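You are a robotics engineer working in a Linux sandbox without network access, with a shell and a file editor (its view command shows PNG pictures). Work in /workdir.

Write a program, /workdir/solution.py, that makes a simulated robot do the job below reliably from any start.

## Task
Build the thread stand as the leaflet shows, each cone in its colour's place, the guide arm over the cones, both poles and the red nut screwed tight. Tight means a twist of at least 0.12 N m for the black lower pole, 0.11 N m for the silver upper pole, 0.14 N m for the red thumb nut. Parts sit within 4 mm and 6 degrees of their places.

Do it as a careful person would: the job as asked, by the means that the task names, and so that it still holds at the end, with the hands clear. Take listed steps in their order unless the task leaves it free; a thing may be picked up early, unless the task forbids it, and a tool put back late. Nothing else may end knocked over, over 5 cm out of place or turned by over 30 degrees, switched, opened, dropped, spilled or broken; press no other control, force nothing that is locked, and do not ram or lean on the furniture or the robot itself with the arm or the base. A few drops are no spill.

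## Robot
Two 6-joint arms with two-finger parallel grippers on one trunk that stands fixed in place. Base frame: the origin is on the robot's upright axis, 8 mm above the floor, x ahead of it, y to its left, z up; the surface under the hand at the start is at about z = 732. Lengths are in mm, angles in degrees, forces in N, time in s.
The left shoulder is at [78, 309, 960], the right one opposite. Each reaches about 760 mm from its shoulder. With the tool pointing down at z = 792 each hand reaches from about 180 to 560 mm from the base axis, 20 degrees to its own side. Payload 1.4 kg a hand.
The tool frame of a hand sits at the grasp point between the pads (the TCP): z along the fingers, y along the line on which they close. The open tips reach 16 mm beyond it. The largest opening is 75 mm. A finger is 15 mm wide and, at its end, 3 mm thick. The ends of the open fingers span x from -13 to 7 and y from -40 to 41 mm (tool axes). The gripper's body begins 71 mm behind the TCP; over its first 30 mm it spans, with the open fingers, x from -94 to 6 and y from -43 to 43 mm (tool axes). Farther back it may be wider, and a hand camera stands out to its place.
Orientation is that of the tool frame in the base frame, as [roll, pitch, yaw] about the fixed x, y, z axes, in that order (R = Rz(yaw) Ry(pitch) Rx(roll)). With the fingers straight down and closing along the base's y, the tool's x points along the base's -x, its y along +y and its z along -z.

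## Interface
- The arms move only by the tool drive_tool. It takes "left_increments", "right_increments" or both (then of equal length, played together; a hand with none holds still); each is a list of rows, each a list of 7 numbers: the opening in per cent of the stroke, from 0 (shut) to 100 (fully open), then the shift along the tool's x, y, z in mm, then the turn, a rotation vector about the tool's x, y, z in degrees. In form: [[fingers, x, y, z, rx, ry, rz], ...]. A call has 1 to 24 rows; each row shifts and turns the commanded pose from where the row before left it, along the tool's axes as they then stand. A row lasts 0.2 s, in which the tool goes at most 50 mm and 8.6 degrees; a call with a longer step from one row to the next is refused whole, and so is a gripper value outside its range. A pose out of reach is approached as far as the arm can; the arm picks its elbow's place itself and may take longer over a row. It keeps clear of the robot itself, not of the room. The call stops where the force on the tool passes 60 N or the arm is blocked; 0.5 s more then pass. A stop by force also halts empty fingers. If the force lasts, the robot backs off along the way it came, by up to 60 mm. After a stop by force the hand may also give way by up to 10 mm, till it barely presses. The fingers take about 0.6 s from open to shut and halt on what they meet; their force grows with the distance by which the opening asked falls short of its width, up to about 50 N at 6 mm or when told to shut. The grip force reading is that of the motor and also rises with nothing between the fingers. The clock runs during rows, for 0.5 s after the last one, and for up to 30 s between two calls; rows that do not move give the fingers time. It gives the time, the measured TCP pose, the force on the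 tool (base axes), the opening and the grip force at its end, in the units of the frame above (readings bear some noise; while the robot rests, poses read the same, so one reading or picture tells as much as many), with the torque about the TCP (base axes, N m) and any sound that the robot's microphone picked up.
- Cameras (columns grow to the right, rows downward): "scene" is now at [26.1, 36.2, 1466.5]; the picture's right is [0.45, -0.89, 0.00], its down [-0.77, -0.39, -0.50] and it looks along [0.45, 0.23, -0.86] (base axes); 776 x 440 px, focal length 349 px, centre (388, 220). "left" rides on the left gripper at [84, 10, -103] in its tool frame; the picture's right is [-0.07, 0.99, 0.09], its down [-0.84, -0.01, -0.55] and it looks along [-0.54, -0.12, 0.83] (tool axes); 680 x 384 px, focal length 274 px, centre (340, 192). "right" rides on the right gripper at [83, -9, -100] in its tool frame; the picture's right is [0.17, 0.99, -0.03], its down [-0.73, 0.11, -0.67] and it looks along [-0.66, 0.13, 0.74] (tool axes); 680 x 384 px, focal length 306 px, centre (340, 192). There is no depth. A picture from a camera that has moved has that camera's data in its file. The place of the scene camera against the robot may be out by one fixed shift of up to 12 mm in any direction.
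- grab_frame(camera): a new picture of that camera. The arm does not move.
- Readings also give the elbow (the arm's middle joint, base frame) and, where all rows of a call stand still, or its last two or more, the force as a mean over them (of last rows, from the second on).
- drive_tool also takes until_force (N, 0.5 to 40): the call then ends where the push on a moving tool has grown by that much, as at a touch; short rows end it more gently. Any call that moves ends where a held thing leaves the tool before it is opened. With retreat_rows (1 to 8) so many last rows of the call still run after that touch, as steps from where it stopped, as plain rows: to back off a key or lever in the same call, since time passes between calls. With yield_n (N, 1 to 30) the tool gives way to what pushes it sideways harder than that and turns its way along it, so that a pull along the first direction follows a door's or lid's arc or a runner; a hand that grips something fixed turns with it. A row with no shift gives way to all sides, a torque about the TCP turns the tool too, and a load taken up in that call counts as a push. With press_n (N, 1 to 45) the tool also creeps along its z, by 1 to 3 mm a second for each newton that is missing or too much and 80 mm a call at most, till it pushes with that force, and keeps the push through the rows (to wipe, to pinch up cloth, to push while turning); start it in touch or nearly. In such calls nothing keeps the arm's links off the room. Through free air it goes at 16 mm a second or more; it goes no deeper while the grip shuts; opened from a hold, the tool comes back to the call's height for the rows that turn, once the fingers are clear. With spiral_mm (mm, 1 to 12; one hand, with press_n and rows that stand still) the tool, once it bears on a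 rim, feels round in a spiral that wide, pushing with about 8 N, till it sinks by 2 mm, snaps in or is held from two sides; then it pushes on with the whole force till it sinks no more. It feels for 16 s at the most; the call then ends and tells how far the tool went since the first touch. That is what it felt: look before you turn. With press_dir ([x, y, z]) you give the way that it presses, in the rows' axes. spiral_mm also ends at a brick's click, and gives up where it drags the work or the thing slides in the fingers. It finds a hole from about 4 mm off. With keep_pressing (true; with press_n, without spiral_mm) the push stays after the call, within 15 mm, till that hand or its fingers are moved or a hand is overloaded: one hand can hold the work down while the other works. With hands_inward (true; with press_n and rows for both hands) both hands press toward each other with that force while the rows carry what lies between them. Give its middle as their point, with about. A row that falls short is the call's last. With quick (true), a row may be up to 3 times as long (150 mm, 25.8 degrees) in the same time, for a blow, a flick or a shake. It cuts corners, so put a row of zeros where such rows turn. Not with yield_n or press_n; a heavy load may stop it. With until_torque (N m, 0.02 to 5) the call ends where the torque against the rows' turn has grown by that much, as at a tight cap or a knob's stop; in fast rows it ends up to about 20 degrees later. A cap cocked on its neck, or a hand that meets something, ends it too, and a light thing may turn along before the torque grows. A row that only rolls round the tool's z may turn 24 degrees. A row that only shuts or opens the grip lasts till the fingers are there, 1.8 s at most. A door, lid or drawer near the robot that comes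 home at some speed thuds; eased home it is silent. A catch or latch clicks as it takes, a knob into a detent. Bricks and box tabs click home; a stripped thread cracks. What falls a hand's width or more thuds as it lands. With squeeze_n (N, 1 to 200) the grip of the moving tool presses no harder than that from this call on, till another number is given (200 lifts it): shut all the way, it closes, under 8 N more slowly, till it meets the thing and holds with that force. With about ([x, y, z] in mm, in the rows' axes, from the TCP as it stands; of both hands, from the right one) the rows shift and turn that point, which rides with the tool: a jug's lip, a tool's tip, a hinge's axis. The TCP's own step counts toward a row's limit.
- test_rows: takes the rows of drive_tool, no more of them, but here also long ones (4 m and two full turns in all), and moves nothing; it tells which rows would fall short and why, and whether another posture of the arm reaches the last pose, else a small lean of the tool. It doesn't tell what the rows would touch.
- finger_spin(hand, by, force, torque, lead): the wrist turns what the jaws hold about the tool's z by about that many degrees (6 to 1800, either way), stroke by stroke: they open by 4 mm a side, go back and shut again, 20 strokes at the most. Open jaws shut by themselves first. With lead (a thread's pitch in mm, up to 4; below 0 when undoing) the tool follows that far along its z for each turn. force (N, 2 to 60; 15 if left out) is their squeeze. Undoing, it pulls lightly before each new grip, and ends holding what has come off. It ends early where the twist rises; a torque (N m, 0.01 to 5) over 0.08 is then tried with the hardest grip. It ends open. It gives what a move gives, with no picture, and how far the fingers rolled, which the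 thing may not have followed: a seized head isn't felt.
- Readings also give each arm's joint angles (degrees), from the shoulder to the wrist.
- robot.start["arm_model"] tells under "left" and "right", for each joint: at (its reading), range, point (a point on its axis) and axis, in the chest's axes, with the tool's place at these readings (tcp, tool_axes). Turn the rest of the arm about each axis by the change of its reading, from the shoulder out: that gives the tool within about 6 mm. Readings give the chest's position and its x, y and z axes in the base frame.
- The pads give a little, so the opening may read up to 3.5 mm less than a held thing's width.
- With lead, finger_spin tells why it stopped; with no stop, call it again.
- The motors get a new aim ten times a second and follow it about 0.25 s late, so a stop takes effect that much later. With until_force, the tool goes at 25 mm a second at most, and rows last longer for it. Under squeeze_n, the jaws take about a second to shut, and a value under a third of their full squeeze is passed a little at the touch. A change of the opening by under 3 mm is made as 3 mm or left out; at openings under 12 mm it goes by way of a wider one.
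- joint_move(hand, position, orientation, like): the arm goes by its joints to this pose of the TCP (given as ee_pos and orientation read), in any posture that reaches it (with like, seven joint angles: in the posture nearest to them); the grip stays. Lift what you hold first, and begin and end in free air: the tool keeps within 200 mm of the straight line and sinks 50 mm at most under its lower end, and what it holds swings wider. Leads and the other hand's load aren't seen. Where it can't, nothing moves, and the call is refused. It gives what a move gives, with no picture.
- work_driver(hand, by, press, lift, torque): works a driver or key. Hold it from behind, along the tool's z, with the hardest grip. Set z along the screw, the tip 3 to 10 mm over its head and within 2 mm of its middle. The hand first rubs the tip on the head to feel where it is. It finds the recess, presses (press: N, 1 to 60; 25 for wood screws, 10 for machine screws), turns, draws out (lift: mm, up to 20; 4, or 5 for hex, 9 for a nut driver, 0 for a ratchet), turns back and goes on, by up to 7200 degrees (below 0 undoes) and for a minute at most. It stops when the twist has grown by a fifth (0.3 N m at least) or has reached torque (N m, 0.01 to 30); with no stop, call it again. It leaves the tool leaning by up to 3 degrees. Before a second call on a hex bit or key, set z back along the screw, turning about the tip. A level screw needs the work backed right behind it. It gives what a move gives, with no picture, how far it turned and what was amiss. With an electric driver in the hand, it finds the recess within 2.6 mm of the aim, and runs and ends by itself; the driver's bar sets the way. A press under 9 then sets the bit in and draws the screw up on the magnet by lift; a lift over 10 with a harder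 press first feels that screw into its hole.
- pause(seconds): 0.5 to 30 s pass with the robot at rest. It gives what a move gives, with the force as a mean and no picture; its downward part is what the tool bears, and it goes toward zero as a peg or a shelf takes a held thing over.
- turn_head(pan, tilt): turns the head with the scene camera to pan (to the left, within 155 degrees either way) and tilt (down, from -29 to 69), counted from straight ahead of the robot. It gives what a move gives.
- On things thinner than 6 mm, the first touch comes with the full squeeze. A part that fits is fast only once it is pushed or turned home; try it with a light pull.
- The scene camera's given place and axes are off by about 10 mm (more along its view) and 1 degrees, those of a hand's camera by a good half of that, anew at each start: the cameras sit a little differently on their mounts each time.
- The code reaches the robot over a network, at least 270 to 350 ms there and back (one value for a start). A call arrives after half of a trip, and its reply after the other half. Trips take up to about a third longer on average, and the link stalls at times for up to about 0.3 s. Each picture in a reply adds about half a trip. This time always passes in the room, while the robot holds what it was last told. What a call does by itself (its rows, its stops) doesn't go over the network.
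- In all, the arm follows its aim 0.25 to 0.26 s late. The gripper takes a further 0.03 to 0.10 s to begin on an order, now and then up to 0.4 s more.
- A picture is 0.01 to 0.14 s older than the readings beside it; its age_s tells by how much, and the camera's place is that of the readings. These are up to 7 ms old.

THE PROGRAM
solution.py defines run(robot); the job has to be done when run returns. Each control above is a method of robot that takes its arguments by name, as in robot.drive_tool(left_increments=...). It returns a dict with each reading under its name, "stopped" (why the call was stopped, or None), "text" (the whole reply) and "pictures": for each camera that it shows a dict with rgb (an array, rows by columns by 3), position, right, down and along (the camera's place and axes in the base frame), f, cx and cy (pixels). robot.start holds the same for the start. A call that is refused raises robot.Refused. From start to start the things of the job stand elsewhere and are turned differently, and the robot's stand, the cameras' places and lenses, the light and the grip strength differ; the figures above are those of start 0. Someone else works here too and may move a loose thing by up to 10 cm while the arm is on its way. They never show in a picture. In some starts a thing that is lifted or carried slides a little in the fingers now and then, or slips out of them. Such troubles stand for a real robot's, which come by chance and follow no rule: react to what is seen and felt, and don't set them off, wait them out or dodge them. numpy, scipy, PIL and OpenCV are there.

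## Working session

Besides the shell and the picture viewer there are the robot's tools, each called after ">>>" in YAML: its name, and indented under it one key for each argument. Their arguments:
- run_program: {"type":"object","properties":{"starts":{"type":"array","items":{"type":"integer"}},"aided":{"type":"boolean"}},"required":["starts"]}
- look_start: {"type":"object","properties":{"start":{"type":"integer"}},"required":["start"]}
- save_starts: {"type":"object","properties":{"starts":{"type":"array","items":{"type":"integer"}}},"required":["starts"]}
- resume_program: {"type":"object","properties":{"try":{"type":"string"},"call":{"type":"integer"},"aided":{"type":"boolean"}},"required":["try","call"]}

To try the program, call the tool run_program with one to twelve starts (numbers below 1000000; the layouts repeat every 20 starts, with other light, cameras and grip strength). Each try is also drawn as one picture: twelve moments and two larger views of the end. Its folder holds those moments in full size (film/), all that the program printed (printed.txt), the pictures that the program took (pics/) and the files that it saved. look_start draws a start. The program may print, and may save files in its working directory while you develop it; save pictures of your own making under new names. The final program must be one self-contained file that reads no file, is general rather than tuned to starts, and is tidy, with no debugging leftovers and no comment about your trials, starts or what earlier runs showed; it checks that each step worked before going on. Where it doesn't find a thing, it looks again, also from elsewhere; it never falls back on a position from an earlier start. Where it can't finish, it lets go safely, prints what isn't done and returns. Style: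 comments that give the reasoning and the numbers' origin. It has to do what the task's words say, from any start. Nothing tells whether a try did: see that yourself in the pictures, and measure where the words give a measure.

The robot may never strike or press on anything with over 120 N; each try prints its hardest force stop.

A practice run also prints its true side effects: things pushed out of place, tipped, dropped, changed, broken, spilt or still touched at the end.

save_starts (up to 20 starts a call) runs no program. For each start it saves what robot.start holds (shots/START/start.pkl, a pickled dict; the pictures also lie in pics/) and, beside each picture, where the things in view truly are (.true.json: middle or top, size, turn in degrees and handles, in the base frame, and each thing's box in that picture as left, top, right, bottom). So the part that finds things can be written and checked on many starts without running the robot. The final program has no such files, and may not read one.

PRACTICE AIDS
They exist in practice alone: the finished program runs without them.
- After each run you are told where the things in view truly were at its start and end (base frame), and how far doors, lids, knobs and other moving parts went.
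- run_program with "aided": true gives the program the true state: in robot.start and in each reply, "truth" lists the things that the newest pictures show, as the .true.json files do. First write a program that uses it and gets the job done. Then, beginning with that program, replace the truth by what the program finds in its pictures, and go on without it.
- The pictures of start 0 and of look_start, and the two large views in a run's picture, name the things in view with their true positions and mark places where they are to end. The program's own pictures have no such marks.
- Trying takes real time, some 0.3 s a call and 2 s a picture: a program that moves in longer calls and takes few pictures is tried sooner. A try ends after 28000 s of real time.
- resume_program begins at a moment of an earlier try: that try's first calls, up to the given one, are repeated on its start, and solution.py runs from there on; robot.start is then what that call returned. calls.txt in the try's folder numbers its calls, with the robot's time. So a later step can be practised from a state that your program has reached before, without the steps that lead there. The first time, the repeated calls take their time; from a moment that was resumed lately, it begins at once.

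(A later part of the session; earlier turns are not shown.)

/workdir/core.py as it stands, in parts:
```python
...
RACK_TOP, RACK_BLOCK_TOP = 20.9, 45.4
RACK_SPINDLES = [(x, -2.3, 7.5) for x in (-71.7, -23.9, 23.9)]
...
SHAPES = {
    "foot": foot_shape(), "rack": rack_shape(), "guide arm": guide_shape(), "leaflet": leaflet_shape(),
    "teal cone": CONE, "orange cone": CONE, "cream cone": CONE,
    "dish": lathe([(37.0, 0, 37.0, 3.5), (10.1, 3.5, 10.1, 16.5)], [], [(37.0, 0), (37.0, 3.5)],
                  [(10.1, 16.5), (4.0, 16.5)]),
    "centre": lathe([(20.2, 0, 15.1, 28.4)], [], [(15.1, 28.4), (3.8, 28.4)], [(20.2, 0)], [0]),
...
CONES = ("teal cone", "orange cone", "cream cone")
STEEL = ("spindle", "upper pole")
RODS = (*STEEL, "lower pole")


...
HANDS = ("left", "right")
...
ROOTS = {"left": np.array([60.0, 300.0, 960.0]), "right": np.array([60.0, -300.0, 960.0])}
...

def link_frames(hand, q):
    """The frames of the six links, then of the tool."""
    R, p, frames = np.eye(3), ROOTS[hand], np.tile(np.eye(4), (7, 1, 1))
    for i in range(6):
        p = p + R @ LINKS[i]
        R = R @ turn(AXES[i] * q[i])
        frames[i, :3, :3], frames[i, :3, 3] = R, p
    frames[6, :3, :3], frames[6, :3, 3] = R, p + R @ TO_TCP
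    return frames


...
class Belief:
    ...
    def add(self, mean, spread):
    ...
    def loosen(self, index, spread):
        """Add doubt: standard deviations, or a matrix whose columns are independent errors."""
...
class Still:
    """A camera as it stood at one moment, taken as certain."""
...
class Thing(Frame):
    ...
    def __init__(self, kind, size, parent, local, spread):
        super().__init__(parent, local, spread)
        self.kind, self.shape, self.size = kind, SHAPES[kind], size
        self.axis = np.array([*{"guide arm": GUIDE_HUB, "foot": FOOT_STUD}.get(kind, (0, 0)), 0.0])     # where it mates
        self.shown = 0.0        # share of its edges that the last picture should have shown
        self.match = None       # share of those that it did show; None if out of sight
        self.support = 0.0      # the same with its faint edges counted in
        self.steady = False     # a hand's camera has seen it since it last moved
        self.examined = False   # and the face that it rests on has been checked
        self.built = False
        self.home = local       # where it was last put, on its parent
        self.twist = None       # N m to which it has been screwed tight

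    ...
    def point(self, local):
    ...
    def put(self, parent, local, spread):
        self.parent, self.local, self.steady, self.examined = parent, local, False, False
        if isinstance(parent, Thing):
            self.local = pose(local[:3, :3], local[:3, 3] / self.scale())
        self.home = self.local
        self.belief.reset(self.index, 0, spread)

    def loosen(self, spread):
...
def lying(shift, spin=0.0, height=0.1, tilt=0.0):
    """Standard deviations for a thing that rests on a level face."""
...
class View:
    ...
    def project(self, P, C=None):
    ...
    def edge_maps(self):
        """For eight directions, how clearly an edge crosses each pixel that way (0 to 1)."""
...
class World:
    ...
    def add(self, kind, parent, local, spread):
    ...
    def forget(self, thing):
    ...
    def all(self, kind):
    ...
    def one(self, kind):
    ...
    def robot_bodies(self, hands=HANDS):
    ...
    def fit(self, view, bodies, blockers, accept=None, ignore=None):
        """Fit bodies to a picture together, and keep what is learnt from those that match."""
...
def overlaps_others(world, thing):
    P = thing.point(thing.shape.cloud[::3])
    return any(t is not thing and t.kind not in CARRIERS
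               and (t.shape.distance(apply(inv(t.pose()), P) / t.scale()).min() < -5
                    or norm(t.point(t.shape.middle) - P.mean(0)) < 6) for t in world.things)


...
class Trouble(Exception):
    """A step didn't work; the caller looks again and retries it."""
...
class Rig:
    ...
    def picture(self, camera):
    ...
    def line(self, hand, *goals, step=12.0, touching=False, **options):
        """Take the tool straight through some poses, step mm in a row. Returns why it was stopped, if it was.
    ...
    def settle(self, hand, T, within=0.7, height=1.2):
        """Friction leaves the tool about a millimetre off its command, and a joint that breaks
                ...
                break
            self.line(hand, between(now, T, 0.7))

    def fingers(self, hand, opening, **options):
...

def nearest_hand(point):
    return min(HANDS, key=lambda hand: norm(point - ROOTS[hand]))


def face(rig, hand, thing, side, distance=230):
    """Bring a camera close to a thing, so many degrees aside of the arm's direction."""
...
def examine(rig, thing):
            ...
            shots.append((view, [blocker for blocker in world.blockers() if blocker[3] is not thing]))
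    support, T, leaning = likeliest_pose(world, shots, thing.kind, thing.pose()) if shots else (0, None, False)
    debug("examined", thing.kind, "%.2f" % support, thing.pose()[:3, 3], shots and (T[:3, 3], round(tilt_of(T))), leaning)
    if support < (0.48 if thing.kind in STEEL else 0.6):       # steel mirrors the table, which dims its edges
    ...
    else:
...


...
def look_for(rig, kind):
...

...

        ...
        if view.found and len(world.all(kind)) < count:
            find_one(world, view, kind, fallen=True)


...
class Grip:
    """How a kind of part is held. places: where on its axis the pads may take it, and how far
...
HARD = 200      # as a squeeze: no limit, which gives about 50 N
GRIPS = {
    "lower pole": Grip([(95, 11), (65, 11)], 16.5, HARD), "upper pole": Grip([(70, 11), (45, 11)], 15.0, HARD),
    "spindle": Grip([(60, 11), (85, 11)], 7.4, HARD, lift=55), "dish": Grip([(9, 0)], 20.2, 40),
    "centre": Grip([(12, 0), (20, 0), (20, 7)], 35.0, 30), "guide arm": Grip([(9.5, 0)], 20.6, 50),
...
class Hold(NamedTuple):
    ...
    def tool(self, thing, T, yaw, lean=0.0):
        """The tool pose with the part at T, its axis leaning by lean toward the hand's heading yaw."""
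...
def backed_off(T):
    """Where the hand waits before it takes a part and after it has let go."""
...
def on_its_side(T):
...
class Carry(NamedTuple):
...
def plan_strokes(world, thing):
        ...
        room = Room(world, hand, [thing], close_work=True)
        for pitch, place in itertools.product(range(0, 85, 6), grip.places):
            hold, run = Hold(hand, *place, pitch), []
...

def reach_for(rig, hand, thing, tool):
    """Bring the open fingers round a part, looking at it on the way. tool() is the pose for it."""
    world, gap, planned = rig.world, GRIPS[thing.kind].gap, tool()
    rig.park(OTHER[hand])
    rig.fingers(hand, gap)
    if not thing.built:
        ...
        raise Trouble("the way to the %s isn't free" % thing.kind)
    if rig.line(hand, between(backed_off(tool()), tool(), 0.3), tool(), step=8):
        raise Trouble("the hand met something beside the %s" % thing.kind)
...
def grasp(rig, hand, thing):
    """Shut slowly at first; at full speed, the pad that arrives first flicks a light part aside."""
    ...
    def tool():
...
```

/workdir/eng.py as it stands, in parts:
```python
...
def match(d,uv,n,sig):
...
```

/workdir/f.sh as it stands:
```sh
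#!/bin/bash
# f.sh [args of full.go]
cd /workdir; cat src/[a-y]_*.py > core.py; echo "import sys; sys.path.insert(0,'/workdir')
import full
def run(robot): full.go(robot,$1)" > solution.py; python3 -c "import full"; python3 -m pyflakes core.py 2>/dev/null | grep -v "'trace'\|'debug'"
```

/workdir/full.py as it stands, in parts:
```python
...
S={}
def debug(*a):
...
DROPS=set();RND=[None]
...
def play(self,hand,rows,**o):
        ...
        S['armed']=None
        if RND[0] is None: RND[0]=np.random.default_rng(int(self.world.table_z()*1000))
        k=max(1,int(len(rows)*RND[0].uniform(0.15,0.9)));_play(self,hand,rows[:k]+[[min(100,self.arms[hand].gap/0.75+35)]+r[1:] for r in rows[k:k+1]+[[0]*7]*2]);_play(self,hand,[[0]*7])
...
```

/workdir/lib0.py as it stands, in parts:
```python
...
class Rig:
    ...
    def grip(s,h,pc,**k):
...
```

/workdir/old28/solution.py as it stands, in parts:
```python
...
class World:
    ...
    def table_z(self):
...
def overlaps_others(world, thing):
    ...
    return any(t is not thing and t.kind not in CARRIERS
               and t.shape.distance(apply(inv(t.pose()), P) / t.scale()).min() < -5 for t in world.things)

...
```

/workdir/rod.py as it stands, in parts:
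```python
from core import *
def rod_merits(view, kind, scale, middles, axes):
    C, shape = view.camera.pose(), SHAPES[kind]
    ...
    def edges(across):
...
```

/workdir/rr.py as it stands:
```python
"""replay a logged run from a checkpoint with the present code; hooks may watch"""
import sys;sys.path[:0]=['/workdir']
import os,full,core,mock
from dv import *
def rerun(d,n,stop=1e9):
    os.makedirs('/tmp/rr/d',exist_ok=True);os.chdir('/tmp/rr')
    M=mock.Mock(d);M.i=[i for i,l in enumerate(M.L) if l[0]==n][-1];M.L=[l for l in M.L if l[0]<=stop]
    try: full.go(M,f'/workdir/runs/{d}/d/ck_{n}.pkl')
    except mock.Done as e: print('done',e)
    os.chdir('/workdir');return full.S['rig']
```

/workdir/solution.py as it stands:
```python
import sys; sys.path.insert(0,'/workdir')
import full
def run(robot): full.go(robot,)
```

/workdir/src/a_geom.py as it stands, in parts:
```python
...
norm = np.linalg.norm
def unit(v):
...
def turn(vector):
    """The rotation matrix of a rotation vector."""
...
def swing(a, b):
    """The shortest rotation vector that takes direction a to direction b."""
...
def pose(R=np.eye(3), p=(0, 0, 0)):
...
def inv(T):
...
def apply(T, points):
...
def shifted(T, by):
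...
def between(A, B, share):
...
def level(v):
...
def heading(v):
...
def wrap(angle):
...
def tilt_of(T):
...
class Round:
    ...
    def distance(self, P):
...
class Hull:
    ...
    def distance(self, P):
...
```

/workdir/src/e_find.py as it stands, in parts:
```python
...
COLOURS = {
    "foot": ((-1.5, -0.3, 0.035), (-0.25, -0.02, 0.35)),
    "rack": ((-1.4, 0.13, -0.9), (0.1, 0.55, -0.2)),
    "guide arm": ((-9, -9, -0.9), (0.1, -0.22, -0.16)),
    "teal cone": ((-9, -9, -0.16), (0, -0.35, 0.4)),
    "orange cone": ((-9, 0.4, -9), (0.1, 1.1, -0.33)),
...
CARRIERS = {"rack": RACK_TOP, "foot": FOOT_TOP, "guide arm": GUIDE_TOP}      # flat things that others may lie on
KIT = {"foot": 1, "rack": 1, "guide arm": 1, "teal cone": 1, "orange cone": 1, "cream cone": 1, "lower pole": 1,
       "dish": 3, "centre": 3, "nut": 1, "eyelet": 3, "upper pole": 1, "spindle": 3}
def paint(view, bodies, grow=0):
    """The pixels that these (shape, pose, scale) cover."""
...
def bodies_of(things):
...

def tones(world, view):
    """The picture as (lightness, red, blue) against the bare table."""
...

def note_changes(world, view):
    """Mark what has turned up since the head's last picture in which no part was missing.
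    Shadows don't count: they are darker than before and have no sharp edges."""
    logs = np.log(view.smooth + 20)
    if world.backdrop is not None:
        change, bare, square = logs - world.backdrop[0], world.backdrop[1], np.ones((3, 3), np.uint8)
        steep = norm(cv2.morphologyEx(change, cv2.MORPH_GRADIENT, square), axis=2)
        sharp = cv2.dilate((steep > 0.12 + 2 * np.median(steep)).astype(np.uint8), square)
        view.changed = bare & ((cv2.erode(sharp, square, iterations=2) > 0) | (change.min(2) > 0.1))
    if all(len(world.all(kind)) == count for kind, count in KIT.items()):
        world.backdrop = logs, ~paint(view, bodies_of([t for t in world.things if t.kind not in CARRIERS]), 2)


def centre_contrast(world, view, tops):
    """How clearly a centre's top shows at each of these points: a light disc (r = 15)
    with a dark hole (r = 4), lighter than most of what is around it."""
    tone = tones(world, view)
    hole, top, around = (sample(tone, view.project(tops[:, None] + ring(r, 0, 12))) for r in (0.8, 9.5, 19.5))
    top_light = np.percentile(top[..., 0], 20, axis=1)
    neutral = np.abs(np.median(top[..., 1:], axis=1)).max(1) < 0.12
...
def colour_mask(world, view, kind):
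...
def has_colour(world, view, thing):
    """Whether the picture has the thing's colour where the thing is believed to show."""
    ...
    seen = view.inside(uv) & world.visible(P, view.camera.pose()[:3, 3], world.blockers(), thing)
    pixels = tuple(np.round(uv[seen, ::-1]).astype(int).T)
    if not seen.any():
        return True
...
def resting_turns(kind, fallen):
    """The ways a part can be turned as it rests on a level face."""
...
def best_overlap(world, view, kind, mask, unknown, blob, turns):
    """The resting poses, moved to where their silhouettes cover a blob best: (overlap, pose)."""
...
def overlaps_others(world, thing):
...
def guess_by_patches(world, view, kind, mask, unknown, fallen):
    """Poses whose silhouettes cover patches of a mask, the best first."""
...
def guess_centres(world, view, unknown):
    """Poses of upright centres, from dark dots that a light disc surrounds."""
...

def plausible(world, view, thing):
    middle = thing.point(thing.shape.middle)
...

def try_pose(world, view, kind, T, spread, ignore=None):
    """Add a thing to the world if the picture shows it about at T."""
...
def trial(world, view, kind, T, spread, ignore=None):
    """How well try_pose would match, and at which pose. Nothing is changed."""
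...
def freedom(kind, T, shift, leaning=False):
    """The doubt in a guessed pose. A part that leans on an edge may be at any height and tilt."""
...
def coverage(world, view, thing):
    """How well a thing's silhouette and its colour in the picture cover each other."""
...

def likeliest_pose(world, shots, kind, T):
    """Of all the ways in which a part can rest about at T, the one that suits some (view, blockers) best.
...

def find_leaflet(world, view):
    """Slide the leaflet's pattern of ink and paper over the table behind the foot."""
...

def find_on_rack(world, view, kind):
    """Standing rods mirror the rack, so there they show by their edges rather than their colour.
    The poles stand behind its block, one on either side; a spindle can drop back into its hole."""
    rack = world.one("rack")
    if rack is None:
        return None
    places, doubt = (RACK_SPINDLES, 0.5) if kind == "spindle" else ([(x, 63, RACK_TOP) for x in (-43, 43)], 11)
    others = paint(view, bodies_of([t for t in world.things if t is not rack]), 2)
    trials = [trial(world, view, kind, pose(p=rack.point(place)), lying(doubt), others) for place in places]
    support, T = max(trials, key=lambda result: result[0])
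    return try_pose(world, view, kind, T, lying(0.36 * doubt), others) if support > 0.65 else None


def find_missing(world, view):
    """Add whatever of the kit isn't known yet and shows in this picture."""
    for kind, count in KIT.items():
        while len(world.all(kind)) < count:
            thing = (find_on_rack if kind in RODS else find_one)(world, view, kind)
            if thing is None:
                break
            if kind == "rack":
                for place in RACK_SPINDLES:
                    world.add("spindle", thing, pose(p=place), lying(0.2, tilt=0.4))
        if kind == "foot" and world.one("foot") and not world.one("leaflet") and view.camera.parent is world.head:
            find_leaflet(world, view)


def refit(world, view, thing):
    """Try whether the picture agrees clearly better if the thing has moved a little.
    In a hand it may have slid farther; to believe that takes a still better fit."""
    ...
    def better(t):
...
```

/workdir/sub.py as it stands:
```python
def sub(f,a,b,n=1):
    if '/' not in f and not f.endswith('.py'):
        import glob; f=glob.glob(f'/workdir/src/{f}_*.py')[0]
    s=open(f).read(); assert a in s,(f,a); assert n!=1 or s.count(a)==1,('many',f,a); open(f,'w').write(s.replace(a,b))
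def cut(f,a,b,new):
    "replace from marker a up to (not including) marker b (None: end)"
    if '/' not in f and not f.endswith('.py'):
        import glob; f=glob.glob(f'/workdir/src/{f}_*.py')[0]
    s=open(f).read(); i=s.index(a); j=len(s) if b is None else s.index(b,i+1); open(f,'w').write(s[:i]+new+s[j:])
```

```bash
cd /workdir; cat > p2.py <<'E'
from sub import *
cut('e','def note_changes','def centre_contrast','''def note_changes(world, view):
    """Mark what has turned up since the head's last picture in which no part was missing.
    Shadows don't count: they are darker than before and have no sharp edges."""
    logs, square = np.log(view.smooth + 20), np.ones((3, 3), np.uint8)
    if world.backdrop is not None:
        before, bare, racked = world.backdrop
        steep = norm(cv2.morphologyEx(logs - before, cv2.MORPH_GRADIENT, square), axis=2)
        sharp = cv2.dilate((steep > 0.12 + 2 * np.median(steep)).astype(np.uint8), square)
        view.changed = bare & ((cv2.erode(sharp, square, iterations=2) > 0) | ((logs - before).min(2) > 0.1))
        for thing, rack, T in racked:       # where nothing has changed, a missed part has dropped back into its hole
            missed = thing not in world.things and len(world.all(thing.kind)) < KIT[thing.kind]
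            if missed and sharp[paint(view, [(thing.shape, rack.pose() @ T, thing.scale())], 1)].mean() < 0.4:
                world.add(thing.kind, rack, T, lying(0.2, tilt=0.4))
    if all(len(world.all(kind)) == count for kind, count in KIT.items()):
        bare = ~paint(view, bodies_of([t for t in world.things if t.kind not in CARRIERS]), 2)
        world.backdrop = logs, bare, [(t, t.parent, t.home) for t in world.things if t.parent is world.one("rack")]


''')
cut('e','def find_on_rack','def refit','''def find_on_rack(world, view, kind):
    """The poles mirror the rack, so there they show by their edges rather than their colour.
    They stand behind its block, one on either side."""
    rack = world.one("rack")
    if rack is None:
        return None
    others = paint(view, bodies_of([t for t in world.things if t is not rack]), 2)
    trials = [trial(world, view, kind, pose(p=rack.point([x, 63, RACK_TOP])), lying(11), others) for x in (-43, 43)]
    support, T = max(trials, key=lambda result: result[0])
    return try_pose(world, view, kind, T, lying(4), others) if support > 0.65 else None


def find_missing(world, view):
    """Add whatever of the kit isn't known yet and shows in this picture. Steel that was missed is left
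    to a closer search, since wood grain can pass for it."""
    for kind, count in KIT.items():
        sought = kind != "spindle" and not (kind in STEEL and kind in world.missed)
        while sought and len(world.all(kind)) < count:
            thing = (find_on_rack if "pole" in kind else find_one)(world, view, kind)
            if thing is None:
                break
            if kind == "rack":
                for place in RACK_SPINDLES:
                    world.add("spindle", thing, pose(p=place), lying(0.2, tilt=0.4))
        if kind == "foot" and world.one("foot") and not world.one("leaflet") and view.camera.parent is world.head:
            find_leaflet(world, view)


''')
sub('b','RODS = (*STEEL, "lower pole")\n','')
cut('e','def likeliest_pose','def find_leaflet','''def pixels_of(view, uv):
    return tuple(np.clip(np.round(uv), 0, view.size - 1).astype(int).T[::-1])


def rod_merits(view, grey, P, radii):
    """How well a steel rod shows with its axis at each of many rows of points. It mirrors the room
    as stripes, so it is full of edges that run its way, whereas the rim of a board has only one."""
    C, maps = view.camera.pose(), view.edge_maps()
    uv, across = view.project(P, C), np.cross(unit(P[:, -1] - P[:, 0]), unit(P.mean(1) - C[:3, 3]))
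    side = view.project(P + unit(across)[:, None] * radii[:, None], C) - uv
    way = np.round(np.arctan2(*(uv[:, -1] - uv[:, 0]).T) / np.pi * -8).astype(int) % 8
    inside = np.array([maps[(way, *pixels_of(view, uv + k * side))] for k in np.linspace(-1, 1, 6)])
    outside = np.mean([maps[(way, *pixels_of(view, uv + k * (side + 4 * unit(side))))] for k in (-1, 1)], axis=0)
    merits = (inside.mean(0) + inside[[0, -1]].min(0) - outside) * grey[pixels_of(view, uv)]
    return merits.mean(0) * np.minimum(1, 1.6 * norm(across, axis=1))       # end on, it proves nothing


def likeliest_rod(world, shots, thing):
    """A fallen rod may lie or lean anyhow, so breed random poses near where it was sighted.
    Returns the merit (0.65 to 1.2 for a real one) and the pose of the best."""
    shape, scale, sighting, random = thing.shape, thing.scale(), thing.sighting, np.random.default_rng(0)
    heights = np.linspace(2, shape.high[2] - 2, 16)
    radii = scale * np.array([next(s.r0 for s in shape.solids if z < s.z1) for z in heights])
    others = bodies_of([t for t in world.things if t is not thing and t.kind not in CARRIERS])
    greys = [~colour_mask(world, view, "rack") & ~paint(view, others, 2) for view, _ in shots]
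    middles = thing.point(shape.middle) + random.normal(size=(20000, 3)) * 18
    axes = unit(random.normal(size=middles.shape) * (1, 1, 0.3))
    for width in (4, 2.5, 1.5, 1, 0.6, 0.3, 0):
        P = middles[:, None] + scale * axes[:, None] * (heights - shape.middle[2])[:, None]
        merits = np.mean([rod_merits(view, grey, P, radii) for (view, _), grey in zip(shots, greys)], axis=0)
        for carrier in world.all("foot") + world.all("rack"):
            merits *= carrier.shape.distance(apply(inv(carrier.pose()), middles) / scale) > 1.5
        if sighting is not None:
            merits *= 0.4 + 0.6 * np.minimum(sighting.changed[pixels_of(sighting, sighting.project(P))].mean(0) * 2, 1)
        best = np.repeat(np.argsort(-merits)[:30], 40)
        noise = width * random.normal(size=(3, len(best), 3)) * (np.arange(len(best)) % 40 > 0)[:, None]
        middles, axes = middles[best] + noise[0] + 3 * noise[1, :, :1] * axes[best], unit(axes[best] + noise[2] / 50)
    # A spindle's ends are alike. It is easier to right if the far one counts as its top.
    flip = thing.kind == "spindle" and axes[0] @ (unit(level(middles[0] - ROOTS[nearest_hand(middles[0])])) + Z) < 0
    R = turn(swing(Z, -axes[0] if flip else axes[0]))
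    return merits.max(), pose(R, middles[0] - R @ shape.middle * scale)


def likeliest_pose(world, shots, kind, guesses):
    """Of some (pose, whether it leans on something), the one that suits some (view, blockers) best
    once it is fitted to them. Returns the share of its edges that show, the pose, and whether it leans."""
    belief, scale, results = world.belief, world.belief.x[world.size][0], []
    before, shape = (belief.x, belief.P), SHAPES[kind]
    for T, leaning in guesses:
        belief.x, belief.P = before[0].copy(), np.zeros_like(before[1])
        spread = freedom(kind, T, 1 + shape.radius / 8, leaning) * (0.2 if kind in STEEL and leaning else 1)
        thing = world.add(kind, world.table, inv(world.table.pose()) @ T, spread)
        support = covered = 0.0
        for view, blockers in shots:
            thing.loosen(lying(0.3, height=0))
            world.fit(view, [thing], blockers + [(shape, inv(thing.pose()), scale, thing)])
            support += thing.support / len(shots)
            covered += coverage(world, view, thing) / len(shots)
        # The right face leads by 0.1 to 0.4. A leaning pose can mimic any other, so it has to do clearly better.
        merit = support + covered - 0.12 * leaning + 0.04 * (tilt_of(T) < 5)
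        results.append((merit, support, thing.pose(), leaning))
        world.forget(thing)
    belief.x, belief.P = before
    return max(results, key=lambda result: result[0], default=(0, 0, None, False))[1:]


def possible_poses(world, shots, thing):
    """The ways in which a part can rest about where it is believed to be, for likeliest_pose."""
    kind, T, view = thing.kind, thing.pose(), shots[0][0]
    if kind in STEEL:
        merit, fallen = likeliest_rod(world, shots, thing)
        debug(" rod %.2f" % merit)
        return [(fallen, True)] * int(merit > 0.5) + [(T, False)] * int(tilt_of(T) < 5)
    blob = cv2.boundingRect(paint(view, bodies_of([thing])).astype(np.uint8))
    mask = colour_mask(world, view, kind).astype(np.float32) * (kind in COLOURS)
    turns = [turn(Z * heading(T[:3, 0]))] if kind in CARRIERS else resting_turns(kind, True)
    return [(T, True)] + [(T, False) for _, T in best_overlap(world, view, kind, mask, 0 * mask, blob, turns)]


def find_by_change(world, view, kind):
    """White and steel have no colour of their own, so look for their shape in what has changed."""
    unknown = ~world.backdrop[1] | paint(view, world.robot_bodies(), 3)
    for T in guess_by_patches(world, view, kind, view.changed, unknown, True):
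        thing = world.add(kind, world.table, inv(world.table.pose()) @ T, freedom(kind, T, 3))
        if not overlaps_others(world, thing) and not is_phantom(world, thing):
            view.camera, thing.sighting = Still(view.camera), view
            return thing
        world.forget(thing)
    return None


def find_one(world, view, kind, fallen=False):
    """Look in a picture for one more thing of a kind; add it to the world if it is there."""
    vague = kind in CARRIERS or fallen and kind not in COLOURS
    others = [t for t in world.things if t.kind not in CARRIERS or vague or t.kind == "rack" and kind in CONES]
    unknown = paint(view, bodies_of(others) + world.robot_bodies(), 1)
    if kind == "centre" and not fallen:
        guesses = guess_centres(world, view, unknown)
    else:
        guesses = guess_by_patches(world, view, kind, colour_mask(world, view, kind), unknown, fallen)
    for T, leaning in itertools.product(guesses[:5], (False, True)[:1 + fallen]):
        # The rack's board is square, so its holes and block have to tell its front.
        spins = (0, 90, 180, 270) if kind == "rack" else (0,)
        spin = min(spins, key=lambda spin: abs(wrap(heading(T[:3, 1]) + spin)))
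        ray = view.camera.pose()[:3, 3] - T[:3, 3]
        T = shifted(T @ pose(turn(Z * spin)), 9 * leaning * unit(ray))
        thing = try_pose(world, view, kind, T, freedom(kind, T, 2 + 0.004 * norm(ray), leaning))
        if thing:
            return thing
    return None


def find_fallen(world, view, kind):
    """The same for a thing that may lie on any face."""
    if kind not in COLOURS and view.changed is not None:
        return find_by_change(world, view, kind) or "pole" in kind and find_on_rack(world, view, kind)
    return find_one(world, view, kind, fallen=True) or "pole" in kind and find_on_rack(world, view, kind)


''')
cut('e','def plausible','def try_pose','''def is_phantom(world, thing):
    middle = thing.point(thing.shape.middle)
    return any(kind == thing.kind and norm(middle - place) < 15 for kind, place in world.phantoms)


def plausible(world, view, thing):
    return has_colour(world, view, thing) and not overlaps_others(world, thing) and not is_phantom(world, thing)


''')
sub('e','''    pixels = tuple(np.round(uv[seen, ::-1]).astype(int).T)
''','''    pixels = pixels_of(view, uv[seen])
''')
s=open('src/e_find.py').read();a=s.index('def pixels_of');b=s.index('def rod_merits');f=s[a:b];s=s[:a]+s[b:];s=s.replace('def tones(',f+'def tones(');open('src/e_find.py','w').write(s)
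sub('c','''        self.built = False
''','''        self.sighting = None    # the head's picture in which it turned up
        self.built = False
''')
sub('c','''self.parent, self.local, self.steady, self.examined = parent, local, False, False''','''self.parent, self.local, self.steady, self.examined, self.sighting = parent, local, False, False, None''')
sub('g','''    support, T, leaning = likeliest_pose(world, shots, thing.kind, thing.pose()) if shots else (0, None, False)
    debug("examined", thing.kind, "%.2f" % support, thing.pose()[:3, 3], shots and (T[:3, 3], round(tilt_of(T))), leaning)''',
'''    support, T, leaning = likeliest_pose(world, shots, thing.kind, shots and possible_poses(world, shots, thing))
    debug("examined", thing.kind, "%.2f" % support, thing.point(thing.shape.middle), support and (apply(T, thing.shape.middle), round(tilt_of(T))), leaning)''')
sub('g','find_one(world, view, kind, fallen=True)','find_fallen(world, view, kind)')
sub('g','''def nearest_hand(point):
    return min(HANDS, key=lambda hand: norm(point - ROOTS[hand]))


''','')
sub('c','def link_frames','''def nearest_hand(point):
    return min(HANDS, key=lambda hand: norm(point - ROOTS[hand]))


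def link_frames''')
# rods: more places, touch down
sub('h','''    "lower pole": Grip([(95, 11), (65, 11)], 16.5, HARD), "upper pole": Grip([(70, 11), (45, 11)], 15.0, HARD),
    "spindle": Grip([(60, 11), (85, 11)], 7.4, HARD, lift=55), "dish": Grip([(9, 0)], 20.2, 40),''','''    "lower pole": Grip([(95, 11), (65, 11), (30, 11)], 16.5, HARD),
    "upper pole": Grip([(70, 11), (45, 11), (22, 11)], 15.0, HARD),
    "spindle": Grip([(60, 11), (85, 11), (25, 11)], 7.4, HARD, lift=55), "dish": Grip([(9, 0)], 20.2, 40),''')
sub('h','itertools.product(range(0, 85, 6), grip.places)','itertools.product(range(0, 85, 6), grip.places[:2])')
sub('i','''    reach_for(rig, hand, thing, tool)
    grasp(rig, hand, thing)
    # The pads''','''    reach_for(rig, hand, thing, tool)
    if thing.kind == "spindle" and on_its_side(thing.pose()):       # so thin that the tips have to touch down
        rig.line(hand, shifted(tool(), -Z * 3), step=1.5, touching=True)
    grasp(rig, hand, thing)
    # The pads''')
sub('f','''            self.line(hand, between(now, T, 0.7))
''','''            if self.line(hand, between(now, T, 0.7)):
                raise Trouble("the %s hand is blocked" % hand)
''')
sub('i','''between(backed_off(tool()), tool(), 0.3), tool(), step=8):''','''between(backed_off(tool()), tool(), 0.3), tool(), step=5, until_force=30):''')
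E
python3 p2.py; ./f.sh; sed -n '/^def swing/,/^def pose/p' src/a_geom.py
```

```text
def swing(a, b):
    """The shortest rotation vector that takes direction a to direction b."""
    axis = np.cross(a, b)
    if norm(axis) < 1e-9:
        return np.zeros(3) if np.dot(a, b) > 0 else 180 * unit(np.cross(a, X + 0.3 * Y))
    return unit(axis) * np.arctan2(norm(axis), np.dot(a, b)) / RAD


def pose(R=np.eye(3), p=(0, 0, 0)):
```

```bash
cd /workdir; cat > p2.py <<'E'
from sub import *
sub('e','''        for thing, rack, T in racked:       # where nothing has changed, a missed part has dropped back into its hole
            missed = thing not in world.things and len(world.all(thing.kind)) < KIT[thing.kind]
            if missed and sharp[paint(view, [(thing.shape, rack.pose() @ T, thing.scale())], 1)].mean() < 0.4:
                world.add(thing.kind, rack, T, lying(0.2, tilt=0.4))
''','''        for thing, home, pixels in racked:      # where nothing has changed, a spindle has dropped back into its hole
            if thing not in world.things and len(world.all("spindle")) < 3 and sharp[pixels].mean() < 0.4:
                world.add("spindle", world.one("rack"), home, lying(0.2, tilt=0.4))
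''')
sub('e','''        world.backdrop = logs, bare, [(t, t.parent, t.home) for t in world.things if t.parent is world.one("rack")]
''','''        racked = [(t, t.home, paint(view, bodies_of([t]))) for t in world.things if t.parent is world.one("rack")]
        world.backdrop = logs, bare, racked
''')
sub('e','''    unknown = ~world.backdrop[1] | paint(view, world.robot_bodies(), 3)
''','''    known = bodies_of([t for t in world.things if t.kind not in CARRIERS]) + world.robot_bodies()
    unknown = paint(view, known, 2) | ~world.backdrop[1]
''')
sub('e','if not overlaps_others(world, thing) and not is_phantom(world, thing):\n            view.camera','if not is_phantom(world, thing):\n            view.camera')
sub('e','''               and (t.shape.distance(apply(inv(t.pose()), P) / t.scale()).min() < -5
                    or norm(t.point(t.shape.middle) - P.mean(0)) < 6) for t in world.things)''','''               and t.shape.distance(apply(inv(t.pose()), P) / t.scale()).min() < -5 for t in world.things)''')
sub('full.py','''        if RND[0] is None: RND[0]=np.random.default_rng(int(self.world.table_z()*1000))''','''        RND[0]=np.random.default_rng(self.robot.n+int(self.reply['t']*10))''')
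sub('rr.py','''    try: full.go''','''    import re;full.DROPS.clear();full.S['armed']=None;step=0
    for l in open(f'/workdir/runs/{d}/d/out.txt'):
        m=re.match(r'\\d+ == done (\\d+)',l);step=int(m[1])+1 if m else step
        if ' DROP ' in l: full.DROPS.add(step)
    try: full.go''')
E
python3 p2.py; ./f.sh; sed -i 's/full.go(robot,)/full.drops(robot,(4,6,7,8),9)/' solution.py; rm -rf /tmp/ex runs/00* runs/01[0-7]* runs/02[0-6]*; cat solution.py
```

```text
import sys; sys.path.insert(0,'/workdir')
import full
def run(robot): full.drops(robot,(4,6,7,8),9)
```

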